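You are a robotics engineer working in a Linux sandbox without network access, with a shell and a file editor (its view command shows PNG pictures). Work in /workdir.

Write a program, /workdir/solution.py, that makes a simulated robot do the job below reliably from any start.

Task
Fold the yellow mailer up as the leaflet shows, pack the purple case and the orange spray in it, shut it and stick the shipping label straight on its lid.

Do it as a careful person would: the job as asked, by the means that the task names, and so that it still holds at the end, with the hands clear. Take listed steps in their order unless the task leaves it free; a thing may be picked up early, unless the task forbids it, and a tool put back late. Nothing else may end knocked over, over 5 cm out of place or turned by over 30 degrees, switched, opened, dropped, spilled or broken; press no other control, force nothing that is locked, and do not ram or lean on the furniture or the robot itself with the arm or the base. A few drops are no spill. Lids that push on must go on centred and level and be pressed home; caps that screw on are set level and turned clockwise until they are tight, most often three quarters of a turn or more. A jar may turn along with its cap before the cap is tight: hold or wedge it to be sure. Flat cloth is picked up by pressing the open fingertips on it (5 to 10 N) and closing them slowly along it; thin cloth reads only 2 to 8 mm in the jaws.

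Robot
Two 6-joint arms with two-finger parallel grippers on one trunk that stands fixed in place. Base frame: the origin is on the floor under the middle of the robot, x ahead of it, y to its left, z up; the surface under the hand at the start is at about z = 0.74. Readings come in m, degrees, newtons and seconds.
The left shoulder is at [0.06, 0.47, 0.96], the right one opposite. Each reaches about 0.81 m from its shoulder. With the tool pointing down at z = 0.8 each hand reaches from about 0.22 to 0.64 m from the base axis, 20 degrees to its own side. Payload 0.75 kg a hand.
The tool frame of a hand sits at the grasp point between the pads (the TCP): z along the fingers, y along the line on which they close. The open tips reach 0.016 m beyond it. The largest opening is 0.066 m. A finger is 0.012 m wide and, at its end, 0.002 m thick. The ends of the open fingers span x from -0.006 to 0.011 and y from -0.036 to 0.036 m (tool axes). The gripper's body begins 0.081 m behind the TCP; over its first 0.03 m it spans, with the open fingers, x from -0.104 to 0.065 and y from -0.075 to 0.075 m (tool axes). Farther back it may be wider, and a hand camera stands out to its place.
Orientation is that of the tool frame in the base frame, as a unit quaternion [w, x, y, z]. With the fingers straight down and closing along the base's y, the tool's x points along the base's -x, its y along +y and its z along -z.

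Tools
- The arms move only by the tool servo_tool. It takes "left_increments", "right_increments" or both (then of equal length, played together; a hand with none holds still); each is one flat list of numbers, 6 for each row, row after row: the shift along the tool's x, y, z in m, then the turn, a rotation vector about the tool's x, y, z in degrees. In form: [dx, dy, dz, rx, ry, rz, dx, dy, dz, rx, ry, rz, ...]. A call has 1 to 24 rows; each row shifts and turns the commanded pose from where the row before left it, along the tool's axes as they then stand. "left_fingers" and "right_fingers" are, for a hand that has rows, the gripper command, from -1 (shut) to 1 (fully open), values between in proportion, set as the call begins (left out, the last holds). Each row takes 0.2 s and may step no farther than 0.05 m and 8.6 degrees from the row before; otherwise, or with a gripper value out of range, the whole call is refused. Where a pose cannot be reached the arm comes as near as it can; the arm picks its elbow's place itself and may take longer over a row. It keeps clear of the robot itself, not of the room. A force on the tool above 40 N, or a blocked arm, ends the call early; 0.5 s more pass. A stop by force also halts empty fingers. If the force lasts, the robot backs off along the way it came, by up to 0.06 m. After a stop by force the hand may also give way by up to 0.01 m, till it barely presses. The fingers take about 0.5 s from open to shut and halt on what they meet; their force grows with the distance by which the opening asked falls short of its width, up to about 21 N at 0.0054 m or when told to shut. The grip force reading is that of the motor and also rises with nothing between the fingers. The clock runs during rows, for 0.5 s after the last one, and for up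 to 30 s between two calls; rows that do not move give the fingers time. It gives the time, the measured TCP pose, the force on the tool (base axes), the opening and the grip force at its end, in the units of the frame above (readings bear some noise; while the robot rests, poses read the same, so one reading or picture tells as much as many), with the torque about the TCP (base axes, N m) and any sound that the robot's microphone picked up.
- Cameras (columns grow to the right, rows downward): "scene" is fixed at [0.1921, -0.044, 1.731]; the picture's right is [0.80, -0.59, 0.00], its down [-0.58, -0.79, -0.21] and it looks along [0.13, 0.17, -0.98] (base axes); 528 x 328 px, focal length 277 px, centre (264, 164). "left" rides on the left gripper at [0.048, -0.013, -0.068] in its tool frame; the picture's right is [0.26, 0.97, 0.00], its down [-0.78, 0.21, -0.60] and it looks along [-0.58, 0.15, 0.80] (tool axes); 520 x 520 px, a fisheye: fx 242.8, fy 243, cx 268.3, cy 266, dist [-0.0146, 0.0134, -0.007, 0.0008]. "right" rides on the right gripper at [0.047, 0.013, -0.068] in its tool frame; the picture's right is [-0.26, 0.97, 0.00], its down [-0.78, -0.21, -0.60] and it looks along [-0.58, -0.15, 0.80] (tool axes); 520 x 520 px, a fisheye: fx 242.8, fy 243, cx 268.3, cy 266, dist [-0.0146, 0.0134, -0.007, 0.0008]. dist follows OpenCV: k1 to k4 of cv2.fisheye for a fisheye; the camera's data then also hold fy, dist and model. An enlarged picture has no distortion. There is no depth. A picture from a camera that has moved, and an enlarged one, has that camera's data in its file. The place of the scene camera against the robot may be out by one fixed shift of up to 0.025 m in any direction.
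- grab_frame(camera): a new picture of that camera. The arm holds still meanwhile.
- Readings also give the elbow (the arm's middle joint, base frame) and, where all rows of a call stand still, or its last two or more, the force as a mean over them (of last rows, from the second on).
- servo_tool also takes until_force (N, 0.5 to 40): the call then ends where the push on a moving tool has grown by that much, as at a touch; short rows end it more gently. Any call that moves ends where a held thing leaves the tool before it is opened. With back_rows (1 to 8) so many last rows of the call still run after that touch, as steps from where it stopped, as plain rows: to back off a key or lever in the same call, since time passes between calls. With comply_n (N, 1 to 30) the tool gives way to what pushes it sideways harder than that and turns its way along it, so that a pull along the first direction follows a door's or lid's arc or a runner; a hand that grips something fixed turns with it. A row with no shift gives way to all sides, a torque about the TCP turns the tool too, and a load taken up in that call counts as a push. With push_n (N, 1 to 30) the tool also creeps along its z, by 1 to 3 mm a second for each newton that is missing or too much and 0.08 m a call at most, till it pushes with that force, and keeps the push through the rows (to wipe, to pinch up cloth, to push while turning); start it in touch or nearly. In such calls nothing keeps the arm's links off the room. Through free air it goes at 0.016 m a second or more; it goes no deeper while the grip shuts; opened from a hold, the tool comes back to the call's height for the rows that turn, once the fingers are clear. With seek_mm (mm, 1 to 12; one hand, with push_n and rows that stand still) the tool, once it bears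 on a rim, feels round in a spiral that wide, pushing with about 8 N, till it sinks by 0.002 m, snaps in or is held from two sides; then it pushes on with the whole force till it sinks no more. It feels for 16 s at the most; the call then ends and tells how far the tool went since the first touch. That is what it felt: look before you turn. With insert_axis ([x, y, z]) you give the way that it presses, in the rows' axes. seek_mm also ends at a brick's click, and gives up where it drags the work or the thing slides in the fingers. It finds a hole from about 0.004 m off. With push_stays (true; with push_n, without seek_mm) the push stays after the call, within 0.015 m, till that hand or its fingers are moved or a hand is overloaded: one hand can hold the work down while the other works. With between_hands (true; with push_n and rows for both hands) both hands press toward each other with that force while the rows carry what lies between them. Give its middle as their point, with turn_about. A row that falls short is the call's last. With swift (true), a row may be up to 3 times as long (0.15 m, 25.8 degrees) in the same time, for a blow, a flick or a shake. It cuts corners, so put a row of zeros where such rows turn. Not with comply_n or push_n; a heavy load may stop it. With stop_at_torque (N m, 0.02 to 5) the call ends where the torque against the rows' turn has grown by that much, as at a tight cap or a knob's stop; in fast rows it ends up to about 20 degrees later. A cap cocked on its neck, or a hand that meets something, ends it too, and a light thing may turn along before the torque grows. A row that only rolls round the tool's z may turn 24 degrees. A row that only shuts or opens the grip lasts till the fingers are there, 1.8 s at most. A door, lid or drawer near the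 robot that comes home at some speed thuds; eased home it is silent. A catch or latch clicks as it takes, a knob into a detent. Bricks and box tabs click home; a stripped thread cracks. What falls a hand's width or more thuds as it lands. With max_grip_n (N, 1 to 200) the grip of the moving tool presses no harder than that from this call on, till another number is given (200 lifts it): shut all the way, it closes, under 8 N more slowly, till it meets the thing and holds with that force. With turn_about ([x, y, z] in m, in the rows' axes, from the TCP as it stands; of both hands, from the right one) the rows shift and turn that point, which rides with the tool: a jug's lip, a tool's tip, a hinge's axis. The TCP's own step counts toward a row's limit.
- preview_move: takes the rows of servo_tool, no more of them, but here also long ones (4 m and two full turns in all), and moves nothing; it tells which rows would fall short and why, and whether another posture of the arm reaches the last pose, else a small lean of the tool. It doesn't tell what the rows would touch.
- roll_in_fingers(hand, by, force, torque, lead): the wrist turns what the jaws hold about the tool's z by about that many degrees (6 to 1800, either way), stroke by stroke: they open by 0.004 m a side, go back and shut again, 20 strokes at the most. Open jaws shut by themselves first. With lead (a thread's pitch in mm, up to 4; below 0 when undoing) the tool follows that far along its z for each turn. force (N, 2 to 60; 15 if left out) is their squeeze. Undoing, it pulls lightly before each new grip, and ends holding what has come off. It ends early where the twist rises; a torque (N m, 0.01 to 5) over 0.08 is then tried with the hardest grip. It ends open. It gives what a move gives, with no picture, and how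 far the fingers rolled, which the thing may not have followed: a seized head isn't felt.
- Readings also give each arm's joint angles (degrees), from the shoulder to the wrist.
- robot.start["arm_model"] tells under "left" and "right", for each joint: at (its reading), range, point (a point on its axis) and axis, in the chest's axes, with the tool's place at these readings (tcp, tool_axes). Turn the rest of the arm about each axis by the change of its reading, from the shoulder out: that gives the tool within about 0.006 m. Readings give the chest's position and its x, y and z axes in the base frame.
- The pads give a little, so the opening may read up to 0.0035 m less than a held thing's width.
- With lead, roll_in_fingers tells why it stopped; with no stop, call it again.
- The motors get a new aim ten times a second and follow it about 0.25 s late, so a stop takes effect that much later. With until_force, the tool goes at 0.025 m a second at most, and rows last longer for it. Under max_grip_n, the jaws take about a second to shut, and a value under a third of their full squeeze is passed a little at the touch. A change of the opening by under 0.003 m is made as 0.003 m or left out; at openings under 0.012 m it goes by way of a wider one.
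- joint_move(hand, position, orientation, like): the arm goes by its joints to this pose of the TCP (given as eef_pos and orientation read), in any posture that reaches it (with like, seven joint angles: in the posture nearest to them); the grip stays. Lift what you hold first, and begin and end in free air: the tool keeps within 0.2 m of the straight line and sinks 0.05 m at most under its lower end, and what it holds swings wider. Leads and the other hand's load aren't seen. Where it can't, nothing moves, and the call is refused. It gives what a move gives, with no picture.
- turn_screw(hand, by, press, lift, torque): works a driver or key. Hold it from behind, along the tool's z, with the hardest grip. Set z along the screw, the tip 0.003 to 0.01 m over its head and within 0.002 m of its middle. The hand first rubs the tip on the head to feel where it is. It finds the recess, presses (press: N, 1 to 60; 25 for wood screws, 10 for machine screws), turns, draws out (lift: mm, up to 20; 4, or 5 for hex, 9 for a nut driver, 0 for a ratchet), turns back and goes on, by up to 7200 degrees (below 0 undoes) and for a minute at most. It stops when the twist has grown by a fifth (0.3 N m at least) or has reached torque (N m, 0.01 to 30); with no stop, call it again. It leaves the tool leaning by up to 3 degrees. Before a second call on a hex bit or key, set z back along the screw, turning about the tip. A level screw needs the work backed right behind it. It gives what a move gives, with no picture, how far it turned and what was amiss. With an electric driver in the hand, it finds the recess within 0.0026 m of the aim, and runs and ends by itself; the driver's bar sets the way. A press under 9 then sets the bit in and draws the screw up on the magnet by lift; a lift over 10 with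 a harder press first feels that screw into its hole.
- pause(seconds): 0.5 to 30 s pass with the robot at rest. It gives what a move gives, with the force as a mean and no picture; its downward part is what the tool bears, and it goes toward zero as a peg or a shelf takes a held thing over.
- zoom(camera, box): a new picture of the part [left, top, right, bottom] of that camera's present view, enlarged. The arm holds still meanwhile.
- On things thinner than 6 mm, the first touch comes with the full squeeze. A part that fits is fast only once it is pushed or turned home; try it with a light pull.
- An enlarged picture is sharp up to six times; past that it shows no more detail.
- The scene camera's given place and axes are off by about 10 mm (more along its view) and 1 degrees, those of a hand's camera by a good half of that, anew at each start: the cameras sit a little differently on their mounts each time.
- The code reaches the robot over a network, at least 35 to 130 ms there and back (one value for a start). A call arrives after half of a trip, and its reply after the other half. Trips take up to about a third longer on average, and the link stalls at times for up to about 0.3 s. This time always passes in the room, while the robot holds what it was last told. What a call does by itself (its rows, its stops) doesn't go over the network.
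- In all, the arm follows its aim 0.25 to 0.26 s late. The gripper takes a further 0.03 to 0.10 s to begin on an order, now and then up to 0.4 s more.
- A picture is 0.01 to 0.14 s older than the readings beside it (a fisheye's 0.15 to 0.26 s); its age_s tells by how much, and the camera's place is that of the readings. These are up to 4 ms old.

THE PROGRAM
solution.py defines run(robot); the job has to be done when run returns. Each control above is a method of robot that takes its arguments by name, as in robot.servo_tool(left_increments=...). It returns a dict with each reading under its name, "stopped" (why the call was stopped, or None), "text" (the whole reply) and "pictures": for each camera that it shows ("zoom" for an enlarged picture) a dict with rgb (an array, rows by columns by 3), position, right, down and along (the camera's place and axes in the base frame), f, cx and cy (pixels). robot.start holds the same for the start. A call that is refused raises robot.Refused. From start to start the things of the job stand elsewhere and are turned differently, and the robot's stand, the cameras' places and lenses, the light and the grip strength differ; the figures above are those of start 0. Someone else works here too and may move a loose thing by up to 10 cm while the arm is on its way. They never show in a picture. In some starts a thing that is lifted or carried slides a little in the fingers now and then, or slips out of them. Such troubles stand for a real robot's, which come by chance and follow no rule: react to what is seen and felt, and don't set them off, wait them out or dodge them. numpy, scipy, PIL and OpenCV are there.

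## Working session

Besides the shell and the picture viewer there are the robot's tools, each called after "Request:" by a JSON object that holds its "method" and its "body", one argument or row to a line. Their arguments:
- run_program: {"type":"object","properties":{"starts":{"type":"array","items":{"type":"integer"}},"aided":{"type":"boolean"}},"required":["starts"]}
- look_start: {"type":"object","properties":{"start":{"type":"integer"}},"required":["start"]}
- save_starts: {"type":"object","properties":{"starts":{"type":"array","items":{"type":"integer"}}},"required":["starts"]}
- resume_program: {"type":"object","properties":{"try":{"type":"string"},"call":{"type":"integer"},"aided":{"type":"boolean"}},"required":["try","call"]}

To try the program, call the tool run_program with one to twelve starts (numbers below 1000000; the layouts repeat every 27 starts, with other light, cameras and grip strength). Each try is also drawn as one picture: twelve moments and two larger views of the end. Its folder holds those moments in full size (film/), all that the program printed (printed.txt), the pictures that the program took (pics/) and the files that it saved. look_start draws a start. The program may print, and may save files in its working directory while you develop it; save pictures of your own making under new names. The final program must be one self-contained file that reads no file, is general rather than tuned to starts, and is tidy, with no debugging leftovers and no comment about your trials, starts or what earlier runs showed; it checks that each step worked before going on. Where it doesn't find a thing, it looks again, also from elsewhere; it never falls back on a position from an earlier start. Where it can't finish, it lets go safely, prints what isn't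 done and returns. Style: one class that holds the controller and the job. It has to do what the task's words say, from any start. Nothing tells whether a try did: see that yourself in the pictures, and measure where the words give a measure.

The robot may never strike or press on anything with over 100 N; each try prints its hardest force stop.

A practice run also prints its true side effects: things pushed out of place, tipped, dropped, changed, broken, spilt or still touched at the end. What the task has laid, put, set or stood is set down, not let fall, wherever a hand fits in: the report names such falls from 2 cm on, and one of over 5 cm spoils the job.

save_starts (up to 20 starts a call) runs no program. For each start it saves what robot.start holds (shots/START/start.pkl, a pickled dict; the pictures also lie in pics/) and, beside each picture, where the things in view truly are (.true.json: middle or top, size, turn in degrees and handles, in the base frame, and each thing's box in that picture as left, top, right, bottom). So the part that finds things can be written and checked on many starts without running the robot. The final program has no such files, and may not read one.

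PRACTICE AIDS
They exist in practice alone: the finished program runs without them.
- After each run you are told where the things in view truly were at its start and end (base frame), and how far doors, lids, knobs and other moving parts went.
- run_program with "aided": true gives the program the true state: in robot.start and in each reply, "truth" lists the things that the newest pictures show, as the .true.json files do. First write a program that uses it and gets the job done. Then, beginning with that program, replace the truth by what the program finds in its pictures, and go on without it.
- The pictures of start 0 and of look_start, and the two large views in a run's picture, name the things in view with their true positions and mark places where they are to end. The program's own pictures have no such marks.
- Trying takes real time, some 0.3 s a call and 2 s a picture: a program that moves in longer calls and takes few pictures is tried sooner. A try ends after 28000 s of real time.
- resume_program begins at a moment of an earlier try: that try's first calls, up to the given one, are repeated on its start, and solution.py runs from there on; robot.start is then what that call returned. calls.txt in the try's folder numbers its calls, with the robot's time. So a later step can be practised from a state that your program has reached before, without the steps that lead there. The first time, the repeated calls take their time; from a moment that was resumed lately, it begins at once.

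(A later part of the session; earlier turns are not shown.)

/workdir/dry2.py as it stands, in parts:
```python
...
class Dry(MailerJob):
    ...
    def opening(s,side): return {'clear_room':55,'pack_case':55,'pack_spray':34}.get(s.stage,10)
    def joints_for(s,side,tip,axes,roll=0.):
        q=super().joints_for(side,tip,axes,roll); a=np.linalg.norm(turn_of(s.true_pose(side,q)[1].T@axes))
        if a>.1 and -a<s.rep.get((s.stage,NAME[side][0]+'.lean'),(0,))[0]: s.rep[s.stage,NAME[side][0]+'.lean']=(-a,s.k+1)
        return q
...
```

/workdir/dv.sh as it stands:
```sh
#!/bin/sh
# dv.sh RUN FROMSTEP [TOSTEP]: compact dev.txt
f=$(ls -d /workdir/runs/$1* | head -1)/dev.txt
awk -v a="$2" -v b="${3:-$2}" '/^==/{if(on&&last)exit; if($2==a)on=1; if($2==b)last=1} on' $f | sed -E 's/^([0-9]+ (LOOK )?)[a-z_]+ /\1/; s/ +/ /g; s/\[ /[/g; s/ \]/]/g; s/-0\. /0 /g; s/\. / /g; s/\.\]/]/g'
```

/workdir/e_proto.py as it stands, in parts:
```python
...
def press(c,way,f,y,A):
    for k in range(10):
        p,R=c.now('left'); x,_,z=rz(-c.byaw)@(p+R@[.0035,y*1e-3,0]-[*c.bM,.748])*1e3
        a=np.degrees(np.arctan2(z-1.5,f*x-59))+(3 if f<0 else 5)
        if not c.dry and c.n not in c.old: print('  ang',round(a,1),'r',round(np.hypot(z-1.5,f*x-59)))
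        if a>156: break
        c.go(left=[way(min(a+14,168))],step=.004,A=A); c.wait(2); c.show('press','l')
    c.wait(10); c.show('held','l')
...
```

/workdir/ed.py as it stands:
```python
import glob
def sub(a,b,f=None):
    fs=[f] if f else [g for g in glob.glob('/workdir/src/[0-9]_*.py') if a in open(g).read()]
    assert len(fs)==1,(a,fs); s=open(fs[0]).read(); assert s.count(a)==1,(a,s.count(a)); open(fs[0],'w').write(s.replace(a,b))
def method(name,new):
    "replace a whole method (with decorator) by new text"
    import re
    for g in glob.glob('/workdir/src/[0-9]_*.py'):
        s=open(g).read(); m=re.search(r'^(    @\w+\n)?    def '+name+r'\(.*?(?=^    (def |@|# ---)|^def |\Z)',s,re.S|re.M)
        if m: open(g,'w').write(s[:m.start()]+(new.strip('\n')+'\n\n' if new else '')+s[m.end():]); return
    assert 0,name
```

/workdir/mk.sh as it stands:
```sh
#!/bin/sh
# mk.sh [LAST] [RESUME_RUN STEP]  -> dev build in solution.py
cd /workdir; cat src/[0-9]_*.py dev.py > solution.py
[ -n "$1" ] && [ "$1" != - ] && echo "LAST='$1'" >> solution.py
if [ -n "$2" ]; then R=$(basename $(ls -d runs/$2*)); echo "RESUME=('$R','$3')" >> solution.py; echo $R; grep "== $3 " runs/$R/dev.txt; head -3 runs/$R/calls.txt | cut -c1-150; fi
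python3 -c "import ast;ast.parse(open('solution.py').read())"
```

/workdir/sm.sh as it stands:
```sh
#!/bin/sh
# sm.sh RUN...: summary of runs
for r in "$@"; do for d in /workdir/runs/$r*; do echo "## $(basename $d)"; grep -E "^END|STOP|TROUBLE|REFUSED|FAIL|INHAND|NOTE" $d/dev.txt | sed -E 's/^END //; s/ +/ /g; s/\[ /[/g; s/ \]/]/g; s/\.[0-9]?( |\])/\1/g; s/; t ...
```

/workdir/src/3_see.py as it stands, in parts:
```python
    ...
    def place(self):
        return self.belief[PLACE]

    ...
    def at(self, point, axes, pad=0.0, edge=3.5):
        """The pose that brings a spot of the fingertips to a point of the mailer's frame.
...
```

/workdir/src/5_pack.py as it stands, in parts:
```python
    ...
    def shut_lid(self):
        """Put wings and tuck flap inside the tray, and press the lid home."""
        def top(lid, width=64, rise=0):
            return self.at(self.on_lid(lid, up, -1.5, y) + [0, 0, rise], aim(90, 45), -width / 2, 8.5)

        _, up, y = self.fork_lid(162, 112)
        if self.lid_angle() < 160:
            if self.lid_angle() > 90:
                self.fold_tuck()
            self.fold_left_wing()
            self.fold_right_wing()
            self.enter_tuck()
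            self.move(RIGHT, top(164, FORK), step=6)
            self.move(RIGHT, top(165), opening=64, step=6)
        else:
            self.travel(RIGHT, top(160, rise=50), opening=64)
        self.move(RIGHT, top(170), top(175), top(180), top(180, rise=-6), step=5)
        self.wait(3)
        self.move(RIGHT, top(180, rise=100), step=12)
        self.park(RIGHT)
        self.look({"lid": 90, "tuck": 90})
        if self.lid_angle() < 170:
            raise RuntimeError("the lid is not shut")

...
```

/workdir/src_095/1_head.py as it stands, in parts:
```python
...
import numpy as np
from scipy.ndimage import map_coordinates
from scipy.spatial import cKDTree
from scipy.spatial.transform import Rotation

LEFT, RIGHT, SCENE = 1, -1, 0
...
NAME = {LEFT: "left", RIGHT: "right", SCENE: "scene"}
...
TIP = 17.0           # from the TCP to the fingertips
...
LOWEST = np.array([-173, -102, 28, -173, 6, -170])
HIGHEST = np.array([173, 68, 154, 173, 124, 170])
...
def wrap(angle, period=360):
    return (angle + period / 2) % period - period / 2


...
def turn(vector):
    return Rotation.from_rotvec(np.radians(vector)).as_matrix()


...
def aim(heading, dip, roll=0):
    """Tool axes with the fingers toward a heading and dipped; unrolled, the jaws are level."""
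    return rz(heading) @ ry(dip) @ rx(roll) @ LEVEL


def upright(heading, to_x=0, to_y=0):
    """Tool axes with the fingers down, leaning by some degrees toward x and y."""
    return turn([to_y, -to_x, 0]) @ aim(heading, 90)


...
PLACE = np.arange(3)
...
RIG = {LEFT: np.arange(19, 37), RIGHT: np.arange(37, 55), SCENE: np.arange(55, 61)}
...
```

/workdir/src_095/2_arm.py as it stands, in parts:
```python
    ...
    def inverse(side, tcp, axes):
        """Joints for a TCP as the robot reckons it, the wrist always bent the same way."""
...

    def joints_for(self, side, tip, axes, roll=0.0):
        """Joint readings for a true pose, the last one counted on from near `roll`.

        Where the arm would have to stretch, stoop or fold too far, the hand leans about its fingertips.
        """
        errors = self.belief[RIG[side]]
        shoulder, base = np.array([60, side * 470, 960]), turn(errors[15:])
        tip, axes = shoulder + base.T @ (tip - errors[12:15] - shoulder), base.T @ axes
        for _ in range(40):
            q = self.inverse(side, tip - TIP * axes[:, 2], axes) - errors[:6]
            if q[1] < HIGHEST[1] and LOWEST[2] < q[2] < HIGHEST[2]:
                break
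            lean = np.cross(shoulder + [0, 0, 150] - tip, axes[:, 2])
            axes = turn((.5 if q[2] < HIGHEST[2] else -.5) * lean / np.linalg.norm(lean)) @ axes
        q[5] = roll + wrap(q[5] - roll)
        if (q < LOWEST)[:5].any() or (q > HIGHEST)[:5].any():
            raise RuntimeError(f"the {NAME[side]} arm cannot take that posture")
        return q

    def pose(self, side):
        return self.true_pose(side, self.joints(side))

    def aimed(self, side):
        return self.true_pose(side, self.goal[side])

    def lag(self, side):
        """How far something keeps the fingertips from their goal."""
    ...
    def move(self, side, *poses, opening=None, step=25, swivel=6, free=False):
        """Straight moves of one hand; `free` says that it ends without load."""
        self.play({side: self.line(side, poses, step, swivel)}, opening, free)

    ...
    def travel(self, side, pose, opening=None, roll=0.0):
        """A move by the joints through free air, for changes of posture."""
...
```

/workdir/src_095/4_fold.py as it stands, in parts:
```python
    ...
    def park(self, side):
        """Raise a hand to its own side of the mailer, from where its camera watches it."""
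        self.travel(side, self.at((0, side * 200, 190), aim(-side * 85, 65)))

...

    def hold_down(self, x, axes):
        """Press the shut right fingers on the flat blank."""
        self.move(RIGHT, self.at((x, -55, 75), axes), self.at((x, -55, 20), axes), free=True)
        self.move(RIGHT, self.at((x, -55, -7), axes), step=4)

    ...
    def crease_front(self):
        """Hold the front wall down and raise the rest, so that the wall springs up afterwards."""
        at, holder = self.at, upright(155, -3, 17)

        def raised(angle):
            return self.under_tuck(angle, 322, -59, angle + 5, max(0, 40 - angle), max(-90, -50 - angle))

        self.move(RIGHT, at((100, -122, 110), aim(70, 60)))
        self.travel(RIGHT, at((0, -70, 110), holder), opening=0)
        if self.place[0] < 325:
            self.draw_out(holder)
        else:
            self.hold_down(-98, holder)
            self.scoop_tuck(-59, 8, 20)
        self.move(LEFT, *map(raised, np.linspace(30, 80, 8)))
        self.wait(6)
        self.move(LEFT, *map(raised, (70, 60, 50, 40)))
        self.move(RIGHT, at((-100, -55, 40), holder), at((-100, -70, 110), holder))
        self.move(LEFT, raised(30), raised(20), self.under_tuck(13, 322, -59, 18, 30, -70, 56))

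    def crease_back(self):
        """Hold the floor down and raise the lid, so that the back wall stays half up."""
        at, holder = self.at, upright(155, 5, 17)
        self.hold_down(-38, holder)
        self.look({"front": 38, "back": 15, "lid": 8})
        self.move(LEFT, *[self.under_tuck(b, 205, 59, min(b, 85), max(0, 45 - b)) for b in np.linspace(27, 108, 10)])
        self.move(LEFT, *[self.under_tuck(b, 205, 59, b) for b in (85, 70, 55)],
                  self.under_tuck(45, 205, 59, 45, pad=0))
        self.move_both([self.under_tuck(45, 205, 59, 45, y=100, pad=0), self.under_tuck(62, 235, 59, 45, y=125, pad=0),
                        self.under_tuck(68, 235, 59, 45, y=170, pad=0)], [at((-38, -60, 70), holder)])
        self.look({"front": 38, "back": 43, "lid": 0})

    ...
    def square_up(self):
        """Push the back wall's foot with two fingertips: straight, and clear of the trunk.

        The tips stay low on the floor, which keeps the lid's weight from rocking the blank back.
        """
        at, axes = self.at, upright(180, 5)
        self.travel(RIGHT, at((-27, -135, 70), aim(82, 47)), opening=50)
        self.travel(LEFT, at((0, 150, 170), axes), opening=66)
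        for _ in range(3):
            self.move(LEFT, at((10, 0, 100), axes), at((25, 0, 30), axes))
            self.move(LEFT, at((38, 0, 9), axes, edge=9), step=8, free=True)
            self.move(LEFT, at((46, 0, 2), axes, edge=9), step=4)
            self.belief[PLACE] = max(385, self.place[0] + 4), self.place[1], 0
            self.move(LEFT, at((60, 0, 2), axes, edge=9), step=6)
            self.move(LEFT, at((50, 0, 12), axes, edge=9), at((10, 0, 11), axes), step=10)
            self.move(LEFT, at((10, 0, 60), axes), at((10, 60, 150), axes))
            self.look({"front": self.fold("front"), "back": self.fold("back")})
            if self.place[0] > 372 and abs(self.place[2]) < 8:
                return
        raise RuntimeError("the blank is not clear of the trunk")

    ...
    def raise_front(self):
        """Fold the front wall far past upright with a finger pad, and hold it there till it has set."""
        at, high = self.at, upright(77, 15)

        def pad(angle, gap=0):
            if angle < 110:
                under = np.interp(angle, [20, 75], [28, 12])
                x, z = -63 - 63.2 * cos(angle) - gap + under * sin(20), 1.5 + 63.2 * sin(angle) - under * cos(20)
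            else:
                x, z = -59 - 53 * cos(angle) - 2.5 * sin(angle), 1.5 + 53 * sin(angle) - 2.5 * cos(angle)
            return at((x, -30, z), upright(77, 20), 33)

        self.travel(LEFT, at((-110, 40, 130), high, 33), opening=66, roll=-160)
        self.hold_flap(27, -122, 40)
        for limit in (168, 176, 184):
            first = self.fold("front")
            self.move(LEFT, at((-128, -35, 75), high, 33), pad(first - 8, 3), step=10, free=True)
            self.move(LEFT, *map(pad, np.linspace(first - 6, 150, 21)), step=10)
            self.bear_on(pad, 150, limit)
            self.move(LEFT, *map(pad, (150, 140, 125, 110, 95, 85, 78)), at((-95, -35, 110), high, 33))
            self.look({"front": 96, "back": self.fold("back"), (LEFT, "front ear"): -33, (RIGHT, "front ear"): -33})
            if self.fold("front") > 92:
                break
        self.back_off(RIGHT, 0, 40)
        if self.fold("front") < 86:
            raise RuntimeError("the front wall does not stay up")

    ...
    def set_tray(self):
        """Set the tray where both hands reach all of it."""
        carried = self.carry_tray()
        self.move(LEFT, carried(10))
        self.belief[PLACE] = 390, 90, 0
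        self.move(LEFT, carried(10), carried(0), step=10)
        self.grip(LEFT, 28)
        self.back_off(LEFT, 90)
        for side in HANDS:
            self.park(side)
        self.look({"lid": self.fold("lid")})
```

```bash
cd /workdir && python3 - <<'E'
from ed import *
sub("from scipy.ndimage import map_coordinates\n","from scipy.ndimage import map_coordinates\nfrom scipy.optimize import brentq\n")
method('joints_for','''
    def joints_for(self, side, tip, axes, roll=0.0):
        """Joint readings for a true pose, the last one counted on from near `roll`.

        Where the arm would have to stretch, stoop or fold too far, the hand leans about its fingertips.
        """
        def leaned(angle):
            tool = turn(angle * hinge / np.linalg.norm(hinge)) @ axes
            return self.inverse(side, tip - TIP * tool[:, 2], tool) - errors[:6]

        def excess(q):
            return max(q[1] - HIGHEST[1], LOWEST[2] - q[2], q[2] - HIGHEST[2]) + .01

        errors = self.belief[RIG[side]]
        shoulder, base = np.array([60, side * 470, 960]), turn(errors[15:])
        tip, axes = shoulder + base.T @ (tip - errors[12:15] - shoulder), base.T @ axes
        hinge = np.cross(shoulder + [0, 0, 150] - tip, axes[:, 2])
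        q = leaned(0)
        most = 20 if q[2] < 90 else -20
        if excess(q) > 0 > excess(leaned(most)):
            q = leaned(brentq(lambda angle: excess(leaned(angle)), 0, most))
        q[5] = roll + wrap(q[5] - roll)
        if (q < LOWEST)[:5].any() or (q > HIGHEST)[:5].any():
            raise RuntimeError(f"the {NAME[side]} arm cannot take that posture")
        return q
''')
method('hold_down','''
    def holder(self, to_x):
        """Axes for the right hand on the blank: the farther off that lies, the more it leans, to spare reach."""
        return upright(155, to_x, np.interp(self.place[1], [140, 200], [17, 27]))

    def hold_down(self, x, axes):
        """Press the shut right fingers on the flat blank."""
        self.move(RIGHT, self.at((x, -55, 75), axes), self.at((x, -55, 20), axes), free=True)
        self.move(RIGHT, self.at((x, -55, -7), axes), step=4)
''')
sub("at, holder = self.at, upright(155, -3, 17)","at, holder = self.at, self.holder(-3)")
sub("at, holder = self.at, upright(155, 5, 17)","at, holder = self.at, self.holder(5)")
sub('''        """Set the tray where both hands reach all of it."""''','''        """Set the tray where both hands reach all of it, clear of the label feeder."""''')
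sub("self.belief[PLACE] = 390, 90, 0","self.belief[PLACE] = 390, max(90, self.blank[1] - 40), 0")
sub('''        self.travel(RIGHT, at((-27, -135, 70), aim(82, 47)), opening=50)
        self.travel(LEFT, at((0, 150, 170), axes), opening=66)''','''        self.park(RIGHT)
        self.travel(LEFT, at((0, 150, 170), axes), opening=66)''')
sub('''        self.travel(LEFT, at((-110, 40, 130), high, 33), opening=66, roll=-160)
''','''        self.travel(RIGHT, at((-27, -135, 70), aim(82, 47)), opening=50)
        self.travel(LEFT, at((-110, 40, 130), high, 33), opening=66, roll=-160)
''')
E
python3 dry2.py > tmp/dry_after.txt; diff tmp/dry_before.txt tmp/dry_after.txt; python3 dry2.py 21 -v crease_walls | head -50;  python3 dry2.py "250,200" "300,200" "350,176" "350,76"
```

```text
1,2c1,2
< crease_walls r.mount/platform=0@20[22 13 23+] r.lean=-1@8[8] r.q5=5@4[24 23 13+] l.wrist/basket=6@21[23 13 21+]
< raise_front r.body/feeder=-4@16[0 1 2+] l.cam/r mount=2@6[23 24 21+]
---
> crease_walls r.mount/platform=-0@10[8 21 22+] r.q5=5@4[24 23 13+] l.wrist/basket=6@21[23 13 21+]
> raise_front r.body/feeder=-4@4[3 5 6+] l.cam/r mount=2@7[23 24 21+]
4c4
< crease_left_side r.lean=-3@6[21 8] r.jump=-21@11[21 8]
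---
> crease_left_side r.lean=-3@6[21 8] r.jump=-21@7[8 21]
7,11c7,10
< close_right_side r.clamp=-77@3[0 1 2+] l.rail/r rail=-2@21[23 10 25+] r.lean=-3@24[21]
< fold_tuck r.cam/feeder=8@4[21]
< fold_left_wing r.cam/feeder=8@3[21]
< shut_lid r.rail/feeder=2@4[10 25 3+]
< stick_label r.f/feeder=5@8[23 24 10+] l.f/r f=5@16[8 21 23+] r.rail/feeder=7@9[21] r.body/feeder=7@17[21] r.rail/label=2@18[21]
---
> close_right_side r.clamp=-77@3[0 1 2+] l.rail/r rail=-2@21[23 10 25+] r.lean=-2@24[21]
> fold_right_wing r.lean=-11@7[8 21]
> shut_lid r.rail/feeder=2@4[10 25 8+] r.lean=-2@5[8 21]
> stick_label r.f/feeder=5@8[23 24 10+] l.f/r f=5@16[8 21 23+]
1 {'l': [-23, 13, 124, -17, 32, 50]}
2 {'r': [55, 41, 81, 25, 22, -35]}
3 {'l': [-23, 21, 125, -23, 23, 57], 'r': [55, 47, 81, 33, 17, -44]}
4 {'l': [-23, 23, 125, -25, 21, 59], 'r': [55, 49, 81, 36, 16, -47]}
5 {'l': [-20, 30, 111, -20, 29, 57], 'r': [49, 55, 67, 31, 25, -46]}
6 {'l': [-20, 23, 112, -17, 34, 54], 'r': [50, 49, 70, 28, 27, -41]}
7 {'r': [55, 40, 70, 11, 41, -22]}
8 {'r': [64, 46, 57, 15, 58, -97]}
9 {'r': [63, 58, 51, 16, 52, -100]}
10 {'r': [63, 61, 51, 17, 50, -101]}
11 {'l': [-11, 36, 96, -76, 30, 14]}
12 {'l': [-12, 42, 95, -85, 29, 24]}
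13 {'l': [-16, 44, 93, -88, 26, 24]}
14 {'l': [-9, 37, 109, -112, 61, 82]}
15 {'l': [-5, 42, 101, -101, 71, 78]}
16 {'l': [-5, 44, 100, -101, 71, 79]}
17 {'l': [-5, 46, 99, -101, 72, 79]}
18 {'l': [-4, 48, 97, -101, 72, 79]}
19 {'l': [-4, 48, 97, -101, 72, 79]}
20 {'r': [63, 54, 49, 15, 58, -98]}
21 {'l': [-2, 55, 80, -95, 71, 64]}
22 {'r': [69, 55, 58, 15, 47, -94]}
23 {'r': [69, 57, 58, 15, 45, -95]}
24 {'l': [-3, 53, 82, -95, 71, 64]}
25 {'l': [-3, 51, 83, -95, 71, 64]}
26 {'l': [-3, 49, 85, -95, 71, 63]}
27 {'l': [-3, -8, 138, -92, 88, 125]}
28 {'l': [-2, 35, 95, -91, 89, 84]}
29 {'r': [69, 44, 61, 13, 55, -92]}
30 {'l': [-8, 40, 95, -99, 49, 60]}
31 {'r': [66, 56, 56, 8, 43, -93]}
32 {'r': [66, 59, 56, 8, 40, -94]}
33 {'l': [-3, 16, 143, -93, 89, 154]}
34 {'l': [-2, 51, 82, -91, 89, 88]}
35 {'l': [14, 35, 96, -81, 100, 88], 'r': [66, 51, 57, 7, 48, -93]}
crease_walls r.q5=8@4[21] l.wrist/basket=7@21[21] r.mount/platform=-0@23[21]
raise_front l.cam/r mount=2@7[21]
fold_left_ears l.mount/Lw=3@6[21] l.mount/lid=3@6[21] l.f/F=0@6[21] l.f/Lw=4@15[21] l.body/Lw=7@15[21]
crease_left_side r.lean=-3@6[21] r.jump=-21@11[21]
close_left_side l.clamp=-73@4[21]
fold_right_ears r.lean=-6@2[21]
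close_right_side r.clamp=-73@3[21] l.rail/r rail=-1@18[21] r.lean=-2@24[21]
fold_right_wing r.lean=-11@7[21]
shut_lid r.lean=-2@5[21]
stick_label r.f/feeder=5@8[21] l.f/r f=5@16[21]
crease_walls l.wrist/basket=7@21[250,200] r.mount/platform=-1@23[250,200 300,200] r.lean=-9@5[350,176 300,200] l.lean=-1@13[350,76]
raise_front l.cam/r mount=2@7[350,176 300,200 250,200+] r.body/feeder=-4@4[300,200]
fold_left_ears l.mount/Lw=3@6[350,176 350,76 250,200+] l.mount/lid=3@6[300,200 250,200 350,176+] l.f/F=0@6[250,200 350,176 350,76+] l.f/Lw=4@14[350,76 250,200 300,200+] l.body/Lw=7@13[250,200 300,200 350,176+]
crease_left_side r.lean=-9@6[250,200 300,200 350,176] r.jump=-23@11[250,200 300,200]
close_left_side r.lean=-4@2[250,200 300,200] r.jump=-21@1[250,200] l.clamp=-73@4[250,200 300,200 350,176+] r.cam/feeder=1@35[300,200 350,176 350,76]
fold_right_ears r.lean=-12@2[250,200 300,200 350,176] r.cam/feeder=5@2[300,200 350,176 350,76]
close_right_side r.clamp=-77@3[350,76 350,176 300,200+] l.rail/r rail=-2@21[350,76 350,176 300,200+] r.lean=-8@24[250,200 300,200]
pack_case l.rail/platform=1@5[250,200]
fold_right_wing r.lean=-17@7[250,200 300,200 350,176]
shut_lid r.lean=-7@5[250,200 300,200 350,176] r.rail/feeder=2@4[350,176 300,200]
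stick_label r.f/feeder=5@8[300,200 250,200 350,176+] l.f/r f=5@16[350,176 350,76 250,200+]
```

```bash
cd /workdir && python3 - <<'E'
from ed import *
sub("self.belief[PLACE] = 390, max(90, self.blank[1] - 40), 0","self.belief[PLACE] = 390, max(90, self.blank[1] - 90), 0")
E
sh mk.sh -
```

```text
(no output)
```

Request:
{"method": "run_program", "body": {
  "starts": [14142,48,75],
  "aided": true
}}

```text
start 14142: the program ran to its end; ended at 1060 s after 546 calls; force stops 0; side effects: none; picture: runs/098_start14142/film.png
truly, at the start (base frame, m): yellow mailer middle [0.25, 0.176, 0.749], turned -90.0 degrees; purple case middle [0.341, 0.502, 0.759], turned -169.0 degrees; yellow mailer inside top [0.254, 0.176, 0.751], turned -90.0 degrees; orange spray middle [0.489, 0.448, 0.765], turned -96.0 degrees; shipping label middle [0.36, -0.136, 0.823], turned -90.0 degrees; yellow mailer right outer wall middle [0.25, 0.056, 0.749], turned to 0.0 degrees (shut 90.0, open 0.0); yellow mailer right wall top middle [0.25, 0.021, 0.749], turned to -0.0 degrees (shut 90.0, open 0.0); yellow mailer right back ear middle [0.339, 0.065, 0.749], turned to 0.0 degrees (shut 90.0, open 0.0); yellow mailer right inner wall middle [0.25, -0.013, 0.749], turned to -0.0 degrees (shut 90.0, open 0.0); yellow mailer right front ear middle [0.161, 0.065, 0.749], turned to -0.0 degrees (shut 90.0, open 0.0); yellow mailer back wall middle [0.341, 0.176, 0.749], turned to -0.0 degrees (shut 90.0, open 0.0); yellow mailer right lid wing middle [0.43, 0.076, 0.749], turned to 0.0 degrees (shut 90.0, open 0.0); packing board middle [0.342, 0.176, 0.744], turned -90.0 degrees; yellow mailer left inner wall middle [0.25, 0.365, 0.749], turned to -0.0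 degrees (shut 90.0, open 0.0); label feeder middle [0.403, -0.136, 0.785], turned -90.0 degrees; yellow mailer front wall middle [0.16, 0.176, 0.749], turned to 0.0 degrees (shut 90.0, open 0.0)
truly, at the end (base frame, m): yellow mailer inside top [0.398, 0.099, 0.751], turned -89.0 degrees; shipping label middle [0.396, 0.076, 0.812], turned -87.0 degrees; yellow mailer right wall top middle [0.396, 0.014, 0.813], turned to 82.6 degrees (shut 90.0, open 0.0); yellow mailer left wall top middle [0.392, 0.184, 0.812], turned to 94.1 degrees (shut 90.0, open 0.0); yellow mailer right outer wall middle [0.396, 0.01, 0.781], turned to 89.6 degrees (shut 90.0, open 0.0); yellow mailer right lid wing middle [0.397, 0.024, 0.787], turned to 94.6 degrees (shut 90.0, open 0.0); yellow mailer right inner wall middle [0.396, 0.018, 0.782], turned to 96.7 degrees (shut 90.0, open 0.0); label feeder middle [0.404, -0.136, 0.785], turned -90.0 degrees; yellow mailer left outer wall middle [0.392, 0.187, 0.781], turned to 89.6 degrees (shut 90.0, open 0.0); yellow mailer left lid wing middle [0.394, 0.174, 0.787], turned to 95.6 degrees (shut 90.0, open 0.0); yellow mailer left inner wall middle [0.392, 0.18, 0.781], turned to 85.2 degrees (shut 90.0, open 0.0); yellow mailer lid middle [0.395, 0.099, 0.81], turned to 91.5 degrees (shut 90.0, open 0.0); yellow mailer front wall middle [0.335, 0.098, 0.781], turned to 89.4 degrees (shut 90.0, open 0.0); yellow mailer tuck flap middle [0.338, 0.098, 0.78], turned to 88.1 degrees (shut 90.0, open 0.0); packing board middle [0.343, 0.176, 0.744], turned -90.0 degrees; yellow mailer back wall middle [0.453, 0.1, 0.781], turned to 90.8 degrees (shut 90.0, open 0.0)
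truly, parts that move: yellow mailer right outer wall turns from 90 (shut) to 0 (open) degrees: 0 at the start, -0.1 to 90.5 on the way, 89.6 at the end; yellow mailer right wall top turns from 90 (shut) to 0 (open) degrees: -0 at the start, -0 to 99.8 on the way, 82.6 at the end; yellow mailer right back ear turns from 90 (shut) to 0 (open) degrees: 0 at the start, -27.5 to 140.9 on the way, 89.5 at the end; yellow mailer right inner wall turns from 90 (shut) to 0 (open) degrees: -0 at the start, -0 to 109.3 on the way, 96.7 at the end; yellow mailer right front ear turns from 90 (shut) to 0 (open) degrees: -0 at the start, -72.4 to 139.6 on the way, 89.5 at the end; yellow mailer back wall turns from 90 (shut) to 0 (open) degrees: -0 at the start, -0 to 147.5 on the way, 90.8 at the end; yellow mailer right lid wing turns from 90 (shut) to 0 (open) degrees: 0 at the start, -2.3 to 161.4 on the way, 94.6 at the end; yellow mailer left inner wall turns from 90 (shut) to 0 (open) degrees: -0 at the start, -0.1 to 109.9 on the way, 85.2 at the end
The mailer is folded, packed, shut and labelled.

start 48: the program ran to its end; ended at 1016 s after 537 calls; force stops 0; side effects: none; picture: runs/098_start48/film.png
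truly, at the start (base frame, m): yellow mailer middle [0.25, 0.176, 0.749], turned -90.0 degrees; purple case middle [0.341, 0.502, 0.759], turned -169.0 degrees; yellow mailer inside top [0.254, 0.176, 0.751], turned -90.0 degrees; orange spray middle [0.489, 0.448, 0.765], turned -96.0 degrees; shipping label middle [0.36, -0.136, 0.823], turned -90.0 degrees; yellow mailer right wall top middle [0.25, 0.021, 0.749], turned to -0.0 degrees (shut 90.0, open 0.0); yellow mailer right outer wall middle [0.25, 0.056, 0.749], turned to 0.0 degrees (shut 90.0, open 0.0); yellow mailer right inner wall middle [0.25, -0.013, 0.749], turned to -0.0 degrees (shut 90.0, open 0.0); yellow mailer right back ear middle [0.339, 0.065, 0.749], turned to 0.0 degrees (shut 90.0, open 0.0); yellow mailer right front ear middle [0.161, 0.065, 0.749], turned to -0.0 degrees (shut 90.0, open 0.0); yellow mailer right lid wing middle [0.43, 0.076, 0.749], turned to 0.0 degrees (shut 90.0, open 0.0); yellow mailer back wall middle [0.341, 0.176, 0.749], turned to -0.0 degrees (shut 90.0, open 0.0); packing board middle [0.342, 0.176, 0.744], turned -90.0 degrees; label feeder middle [0.403, -0.136, 0.785], turned -90.0 degrees; yellow mailer front wall middle [0.16, 0.176, 0.749], turned to 0.0 degrees (shut 90.0, open 0.0); yellow mailer left inner wall middle [0.25, 0.365, 0.749], turned to -0.0 degrees (shut 90.0, open 0.0)
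truly, at the end (base frame, m): yellow mailer inside top [0.407, 0.089, 0.751], turned -88.0 degrees; shipping label middle [0.405, 0.067, 0.812], turned -87.0 degrees; yellow mailer right wall top middle [0.406, 0.003, 0.813], turned to 81.6 degrees (shut 90.0, open 0.0); yellow mailer left wall top middle [0.4, 0.174, 0.813], turned to 85.5 degrees (shut 90.0, open 0.0); label feeder middle [0.39, -0.167, 0.785], turned -68.0 degrees; yellow mailer right outer wall middle [0.406, 0.0, 0.781], turned to 89.6 degrees (shut 90.0, open 0.0); yellow mailer right lid wing middle [0.407, 0.014, 0.787], turned to 95.3 degrees (shut 90.0, open 0.0); yellow mailer right inner wall middle [0.406, 0.007, 0.782], turned to 97.7 degrees (shut 90.0, open 0.0); yellow mailer left outer wall middle [0.4, 0.177, 0.781], turned to 89.6 degrees (shut 90.0, open 0.0); yellow mailer left lid wing middle [0.401, 0.164, 0.787], turned to 93.0 degrees (shut 90.0, open 0.0); yellow mailer left inner wall middle [0.4, 0.17, 0.782], turned to 93.8 degrees (shut 90.0, open 0.0); yellow mailer lid middle [0.404, 0.088, 0.81], turned to 91.5 degrees (shut 90.0, open 0.0); yellow mailer front wall middle [0.344, 0.086, 0.781], turned to 89.5 degrees (shut 90.0, open 0.0); yellow mailer tuck flap middle [0.347, 0.086, 0.78], turned to 88.1 degrees (shut 90.0, open 0.0); packing board middle [0.344, 0.176, 0.744], turned -90.0 degrees; yellow mailer back wall middle [0.462, 0.091, 0.781], turned to 90.8 degrees (shut 90.0, open 0.0)
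truly, parts that move: yellow mailer right wall top turns from 90 (shut) to 0 (open) degrees: -0 at the start, -0 to 99.8 on the way, 81.6 at the end; yellow mailer right outer wall turns from 90 (shut) to 0 (open) degrees: 0 at the start, -0.1 to 90.5 on the way, 89.6 at the end; yellow mailer right inner wall turns from 90 (shut) to 0 (open) degrees: -0 at the start, -0 to 108.2 on the way, 97.7 at the end; yellow mailer right back ear turns from 90 (shut) to 0 (open) degrees: 0 at the start, -27.8 to 140.5 on the way, 89.5 at the end; yellow mailer right front ear turns from 90 (shut) to 0 (open) degrees: -0 at the start, -70.2 to 139.6 on the way, 89.5 at the end; yellow mailer right lid wing turns from 90 (shut) to 0 (open) degrees: 0 at the start, -1.5 to 160.3 on the way, 95.3 at the end; yellow mailer back wall turns from 90 (shut) to 0 (open) degrees: -0 at the start, -0 to 148.1 on the way, 90.8 at the end; yellow mailer front wall turns from 90 (shut) to 0 (open) degrees: 0 at the start, 0 to 160.1 on the way, 89.5 at the end
The mailer is folded, packed, shut and labelled.

start 75: the program ran to its end; ended at 1016 s after 531 calls; force stops 0; side effects: none; picture: runs/098_start75/film.png
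truly, at the start (base frame, m): yellow mailer middle [0.25, 0.176, 0.749], turned -90.0 degrees; purple case middle [0.341, 0.502, 0.759], turned -169.0 degrees; yellow mailer inside top [0.254, 0.176, 0.751], turned -90.0 degrees; orange spray middle [0.489, 0.448, 0.765], turned -96.0 degrees; shipping label middle [0.36, -0.136, 0.823], turned -90.0 degrees; yellow mailer right outer wall middle [0.25, 0.056, 0.749], turned to 0.0 degrees (shut 90.0, open 0.0); yellow mailer right wall top middle [0.25, 0.021, 0.749], turned to -0.0 degrees (shut 90.0, open 0.0); yellow mailer right back ear middle [0.339, 0.065, 0.749], turned to 0.0 degrees (shut 90.0, open 0.0); yellow mailer right inner wall middle [0.25, -0.013, 0.749], turned to -0.0 degrees (shut 90.0, open 0.0); yellow mailer right front ear middle [0.161, 0.065, 0.749], turned to -0.0 degrees (shut 90.0, open 0.0); yellow mailer back wall middle [0.341, 0.176, 0.749], turned to -0.0 degrees (shut 90.0, open 0.0); yellow mailer right lid wing middle [0.43, 0.076, 0.749], turned to 0.0 degrees (shut 90.0, open 0.0); packing board middle [0.342, 0.176, 0.744], turned -90.0 degrees; label feeder middle [0.403, -0.136, 0.785], turned -90.0 degrees; yellow mailer front wall middle [0.16, 0.176, 0.749], turned to 0.0 degrees (shut 90.0, open 0.0); yellow mailer lid middle [0.429, 0.176, 0.749], turned to 0.0 degrees (shut 90.0, open 0.0)
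truly, at the end (base frame, m): yellow mailer inside top [0.408, 0.085, 0.751], turned -90.0 degrees; shipping label middle [0.405, 0.065, 0.812], turned -89.0 degrees; yellow mailer right wall top middle [0.404, 0.0, 0.813], turned to 80.9 degrees (shut 90.0, open 0.0); yellow mailer left wall top middle [0.403, 0.17, 0.813], turned to 83.5 degrees (shut 90.0, open 0.0); label feeder middle [0.393, -0.154, 0.785], turned -75.0 degrees; yellow mailer right outer wall middle [0.404, -0.003, 0.781], turned to 89.6 degrees (shut 90.0, open 0.0); yellow mailer right lid wing middle [0.405, 0.01, 0.787], turned to 93.3 degrees (shut 90.0, open 0.0); yellow mailer right inner wall middle [0.404, 0.004, 0.783], turned to 98.4 degrees (shut 90.0, open 0.0); yellow mailer left outer wall middle [0.403, 0.174, 0.781], turned to 89.6 degrees (shut 90.0, open 0.0); yellow mailer left lid wing middle [0.404, 0.161, 0.787], turned to 93.1 degrees (shut 90.0, open 0.0); yellow mailer left inner wall middle [0.403, 0.167, 0.782], turned to 95.8 degrees (shut 90.0, open 0.0); yellow mailer lid middle [0.405, 0.085, 0.81], turned to 91.5 degrees (shut 90.0, open 0.0); yellow mailer front wall middle [0.344, 0.085, 0.781], turned to 89.4 degrees (shut 90.0, open 0.0); yellow mailer tuck flap middle [0.348, 0.085, 0.78], turned to 88.1 degrees (shut 90.0, open 0.0); packing board middle [0.344, 0.176, 0.744], turned -90.0 degrees; yellow mailer back wall middle [0.462, 0.086, 0.781], turned to 90.8 degrees (shut 90.0, open 0.0)
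truly, parts that move: yellow mailer right outer wall turns from 90 (shut) to 0 (open) degrees: 0 at the start, -0.1 to 90.5 on the way, 89.6 at the end; yellow mailer right wall top turns from 90 (shut) to 0 (open) degrees: -0 at the start, -0 to 99.8 on the way, 80.9 at the end; yellow mailer right back ear turns from 90 (shut) to 0 (open) degrees: 0 at the start, -27.8 to 143.7 on the way, 89.5 at the end; yellow mailer right inner wall turns from 90 (shut) to 0 (open) degrees: -0 at the start, -0 to 110.7 on the way, 98.4 at the end; yellow mailer right front ear turns from 90 (shut) to 0 (open) degrees: -0 at the start, -71.3 to 140.9 on the way, 89.5 at the end; yellow mailer back wall turns from 90 (shut) to 0 (open) degrees: -0 at the start, -0 to 147.9 on the way, 90.8 at the end; yellow mailer right lid wing turns from 90 (shut) to 0 (open) degrees: 0 at the start, -1.9 to 159 on the way, 93.3 at the end; yellow mailer front wall turns from 90 (shut) to 0 (open) degrees: 0 at the start, 0 to 160.5 on the way, 89.4 at the end
The mailer is folded, packed, shut and labelled.
```

```bash
cd /workdir && grep -H "FEEDER" runs/098*/dev.txt | cut -c1-220; sh dv.sh 098_start48 stick_label | cut -c1-170 | head -32; for r in 098_start14142 098_start48 098_start75; do sh dv.sh $r crease_walls | cut -c1-120 | grep -E "^(76|79|89|99|104) "; done; sh sm.sh 098 | cut -c1-1300
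```

```text
runs/098_start14142/dev.txt:311 close_right_side r[-8 -288 191] e[-1 1 -1]f F[9 5 -4] op0.0 NOTE FEEDER[1. 0. 0.] M[4.1 40.4 -4.9]
runs/098_start48/dev.txt:305 close_right_side r[-6 -288 191] e[1 0 0]f F[11 7 -4] op0.0 NOTE FEEDER[1. 0. 0.] M[4.5 39.3 -4. ] tilt1 lid=-30
runs/098_start48/dev.txt:506 stick_label r[-76 -231 74] e[1 0 -1] F[-6 -11 8] op0.3 NOTE FEEDER[1. 0. 0.] M[0.5 1. -0.3]
runs/098_start48/dev.txt:537 stick_label l[0 196 191] e[0 0 0]f F[13 -4 1] op65.7 NOTE FEEDER[-15. -31. 22.] M[0.1 0.7 -0.3]
runs/098_start75/dev.txt:306 close_right_side r[-6 -289 191] e[0 0 -1]f F[12 7 -5] op0.0 NOTE FEEDER[1. 0. 0.] M[5.9 41. -3.9] lid=-31
runs/098_start75/dev.txt:465 fold_right_wing r[64 -167 141] e[1 1 0] F[14 8 -6] op66.0 NOTE FEEDER[1. 0. 0.] M[1.5 0. 0.2]
runs/098_start75/dev.txt:531 stick_label l[1 197 191] e[1 0 0]f F[13 -5 2] op66.0 NOTE FEEDER[-12. -18. 15.] M[-0.1 0. -0.3]
== stick_label from call 495
496 l[19 -23 170] e[-2 0 0]f F[-13 14 -4] op66.0 M[0.4 1.4 -0.2]
499 LOOK 0.97 0.5s [402 89.2 2.3] err [-0.5 -1 0.3] lid=87/91 Rw=88/95 Rt=88/81 Ri=90/98
499 LABEL None (array([362., -136., 823]), 0.0, 0)
500 l[-1 198 191] e[-1 1 -1]f F[12 -4 0] op66.0 M[0.5 1 -0.3]
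501 r[-92 -234 200] e[1 0 0]f F[6 9 0] op63.9 M[0.5 1 -0.3]
502 LABEL (array([361.1, -135.5]), np.float64(-0.16300483919024633)) (array([362., -136., 823]), 0.0, 0)
503 r[-86 -257 158] e[1 0 0]f F[8 5 -8] op29.8 M[0.5 1 -0.3]
504 r[-92 -271 83] e[0 1 -1]f F[-3 -2 9] op29.8 M[0.5 1 -0.3]
505 r[-76 -232 74] e[1 -1 -1]f F[-5 -4 7] op29.8 M[0.5 1 -0.3]
506 r[-76 -231 74] e[1 0 -1] F[-6 -11 8] op0.3 NOTE FEEDER[1 0 0] M[0.5 1 -0.3]
507 r[-58 -231 144] e[-1 1 -1] F[-2 0 -11] op0.3 M[0.5 1 -0.3]
508 r[-28 -30 114] e[-1 -1 -1]f F[-6 -8 6] op0.3 M[0.5 1 -0.3]
509 l[31 -42 199] e[-2 0 -2]f F[-15 17 -7] op66.0 M[0.5 1 -0.3]
510 LABEL (array([399.2, 69.9]), np.float64(1.8161826937256809)) (array([401., 69., 859]), 3.0, 11)
510 INHAND (array([-27.3, -9.6, 0]), np.float64(0.0))
511 l[10 107 172] e[0 0 0]f F[12 -7 -1] op29.8 M[0.5 1 -0.3]
512 r[-27 -29 95] e[-2 0 -1]f F[1 -2 -7] op0.3 M[0.5 1 -0.3]
513 r[-25 -28 75] e[-1 1 1]f F[-5 -7 6] op0.3 M[0.5 1 -0.3]
514 l[14 -19 80] e[-1 0 0]f F[-10 10 2] op29.8 M[0.5 1 -0.3]
515 l[16 -20 69] e[1 -1 7] F[2 2 14] op29.8 M[0.5 1 -0.3]
516 r[-24 -27 74] e[0 2 0] F[1 0 0] op9.0 M[0.5 1 -0.3]
517 r[-48 -56 86] e[-11 7 -4] F[3 17 -13] op10.2 M[0.5 1 -0.3]
518 r[-66 -143 201] e[0 1 0] F[8 9 -7] op10.2 M[0.5 1 -0.3]
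519 l[13 -19 84] e[-2 0 0] F[-2 2 -6] op29.8 M[0.5 1 -0.3]
520 l[21 -5 75] e[-1 2 -1] F[-13 11 0] op22.0 M[0.5 1 -0.3]
521 l[22 -6 77] e[0 1 1] F[-2 3 -8] op22.0 M[0.5 1 -0.3]
522 l[22 -21 77] e[0 2 1] F[-13 13 0] op22.0 M[0.5 1 -0.3]
523 l[22 -23 77] e[0 0 1] F[-3 2 -8] op22.0 M[0.5 1 -0.3]
524 l[22 -39 77] e[0 1 0] F[-13 13 -1] op22.0 M[0.5 1 -0.3]
525 l[22 -40 78] e[0 1 1] F[-3 2 -6] op22.0 M[0.5 1 -0.3]
526 l[-22 -39 76] e[0 1 0] F[12 -13 -3] op22.0 M[0.5 1 -0.3]
76 r[14 -53 2] e[3 1 9] F[-7 -15 10] op0.0 M[0.6 0.9 0.1]
79 l[301 49 20] e[2 5 0] F[-10 6 6] op66.0 M[2.6 2.9 -1.9]
89 r[-100 -51 6] e[1 3 12] F[-5 -17 13] op0.0 M[2.1 0.7 0.1] tilt9 Rfe=6 F=6 tuck=2
99 r[-39 -53 2] e[3 1 9] F[-7 -20 10] op0.0 M[-3.9 -1.3 -0.9] tilt1 lid=7 B=16
104 l[-35 52 203] e[2 0 1] F[11 0 -8] op66.0 M[-2.5 0.8 1.7] B=100 lid=10
76 r[14 -51 3] e[2 2 9] F[-9 -20 12] op0.0 M[0.7 2.2 0.4]
79 l[301 50 20] e[4 6 0] F[-8 5 5] op66.0 M[3.7 4.2 -1.6]
89 r[-101 -51 5] e[0 2 11] F[-7 -20 16] op0.0 M[4.5 2.9 -0.6] tilt8 Rfe=6 F=5 tuck=1 Ro=6
99 r[-40 -51 3] e[2 3 9] F[-7 -18 11] op0.0 M[-0.5 5.9 -0.6] tilt1 lid=7
104 l[-34 52 204] e[3 0 2] F[10 0 -7] op65.7 M[-2.4 3.3 1.4] Rt=1 B=100 lid=10
76 r[13 -51 3] e[1 2 9] F[-9 -17 14] op0.0 M[2.8 4.7 -0.4]
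79 l[301 50 19] e[3 6 0] F[-9 7 6] op65.8 M[6.8 6.7 -2.4]
89 r[-102 -51 6] e[-1 3 13] F[-8 -22 18] op0.0 M[7.9 5.2 -0.4] tilt10 Rfe=9 F=3 tuck=1
99 r[-40 -50 4] e[2 3 10] F[-6 -10 10] op0.0 M[-4.1 5.2 -0.4] tilt3 lid=6 B=16
104 l[-37 53 204] e[0 1 1] F[11 -1 -8] op66.0 M[-3.2 1.9 1.2] B=101 lid=10
## 098_start14142
calibrate 55 t101 [250 176 0];clear_room 63 t112 [250 176 0];crease_walls 109 t208 [339 199 -3] B=42 F=34;square_up 121 t232 [384 198 -1] B=39;raise_front 149 t290 [389 193 -2] Rfe=-41 F=96 Lfe=-41;raise_back 173 t345 [389 192 -3] Rbe=-13 B=87 Lbe=-13;lean_lid 193 t382 [391 190 -4] Rbe=-5 B=82 lid=-28;fold_left_ears 227 t479 [391 190 -4] F=92 Lbe=83 Lfe=83;crease_left_side 245 t510 [396 189 -5] Rfe=-12 Lo=24;268 STOP stopped in row 2 (left hand): the held thing left the tool;274 STOP stopped in row 1 (left hand): the held thing left the tool;288 NOTE rocks 4;close_left_side 291 t582 [398 190 -4] Rbe=-1 B=91 Li=100 Lt=80 Lbe=90 Lo=90 Lfe=90;fold_right_ears 310 t630 [395 191 -5] Rbe=83 Rfe=82;311 close_right_side r[-8 -288 191] e[-1 1 -1]f F[9 5 -4] op0 NOTE FEEDER[1 0 0] M[4 40 -4];332 STOP stopped in row 1 (right hand): the held thing left the tool;348 NOTE rocks 6;close_right_side 351 t696 [390 150 0] Ro=90 Rt=80 Rbe=90 Ri=99 Rfe=90;set_tray 360 t709 [392 90 2];pack_case 382 t742 [389 90 1];pack_spray 404 t773 [389 90 1];fold_tuck 424 t812 [390 91 1] tuck=55;fold_left_wing 453 t874 [394 91 0] Lw=96;fold_right_wing 482 t940 [390 101 0] Rw=95 Li=85 Lt=95;493 STOP stopped in row 4 (right hand): the held thing left the tool;shut_lid 504 t985 [393 101 1] tuck=88 lid=91;519 INHAND (ar

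## 098_start48
calibrate 55 t98 [250 176 0];clear_room 63 t108 [250 176 0];crease_walls 109 t199 [342 204 -2] B=42 F=34;square_up 121 t226 [383 202 0] B=38;raise_front 149 t289 [388 197 -3] Rfe=-40 F=96 Lfe=-40;raise_back 173 t341 [388 197 -3] Rbe=-13 B=88 Lbe=-13;lean_lid 193 t376 [392 198 -4] Rbe=-4 B=83 lid=-27;fold_left_ears 227 t470 [394 197 -4] F=92 Lbe=83 Lfe=83;crease_left_side 245 t500 [399 196 -4] Rfe=-12 Lo=24;282 NOTE rocks 4;close_left_side 285 t560 [397 196 -4] Rbe=-1 B=91 Li=100 Lt=80 Lbe=90 Lo=90 Lfe=90;fold_right_ears 304 t612 [394 198 -4] Rbe=82 Rfe=82;305 close_right_side r[-6 -288 191] e[1 0 0]f F[11 7 -4] op0 NOTE FEEDER[1 0 0] M[4 39 -4] tilt1 lid=-30;339 NOTE rocks 6;close_right_side 342 t671 [390 157 0] Rt=81 Ro=90 Ri=98 Rbe=90 Rfe=90;set_tray 351 t683 [392 89 1];pack_case 373 t714 [390 89 1];pack_spray 395 t743 [390 89 1];fold_tuck 415 t781 [392 90 1] lid=-26 tuck=54;fold_left_wing 444 t840 [395 91 0] Lw=93;fold_right_wing 473 t901 [399 90 1] Rw=96 Li=94 Lt=85;484 STOP stopped in row 5 (right hand): the held thing left the tool;shut_lid 495 t944 [403 89 2] lid=91 tuck=88;506 stick_label r[-76 -231 74] e[1 0 -1] F[-6 -11 8] op0 NOTE FEEDER[1 0 0] M[0 1 -0];510 INHAND (array([-27.3, -9.6, 0]), np.float64(0.0));537 stick_label l[0 196 191] e[0 0 0]f F[13 -4 1] op65 NOTE FE

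## 098_start75
calibrate 55 t100 [250 176 0];clear_room 63 t111 [250 176 0];crease_walls 109 t200 [340 199 -1] B=42 F=35;square_up 121 t222 [384 197 0] B=38;raise_front 149 t288 [390 193 -2] Rfe=-40 F=96 Lfe=-40;raise_back 173 t342 [391 193 -3] Rbe=-13 B=88 Lbe=-13;lean_lid 193 t378 [394 192 -4] Rbe=-4 B=83 lid=-27;fold_left_ears 227 t473 [393 192 -4] F=92 Lbe=83 Lfe=83;crease_left_side 245 t504 [395 188 -4] Rfe=-12 Lo=22;271 STOP stopped in row 1 (left hand): the held thing left the tool;283 NOTE rocks 2;close_left_side 286 t565 [397 189 -4] B=91 Li=100 Lbe=90 Lt=80 Lo=90 Lfe=90;fold_right_ears 305 t613 [398 187 -4] Rbe=84 Rfe=83;306 close_right_side r[-6 -289 191] e[0 0 -1]f F[12 7 -5] op0 NOTE FEEDER[1 0 0] M[5 41 -3] lid=-31;336 NOTE rocks 2;close_right_side 339 t666 [389 149 0] Ro=90 Rt=80 Rbe=90 Ri=99 Rfe=90 lid=-30;set_tray 348 t679 [391 89 1];pack_case 370 t711 [388 89 0];pack_spray 392 t741 [388 89 0];fold_tuck 412 t780 [390 90 0] lid=-26 tuck=55;fold_left_wing 441 t840 [393 90 -1] Lw=93;465 fold_right_wing r[64 -167 141] e[1 1 0] F[14 8 -6] op66 NOTE FEEDER[1 0 0] M[1 0 0];fold_right_wing 470 t902 [397 90 -1] Rw=93;shut_lid 489 t943 [402 88 0] lid=91 tuck=88;504 INHAND (array([-28.5, -7.9, 0]), np.float64(0.0));531 stick_label l[1 197 191] e[1 0 0]f F[13 -5 2] op66 NOTE FEEDER[-12 -18
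```

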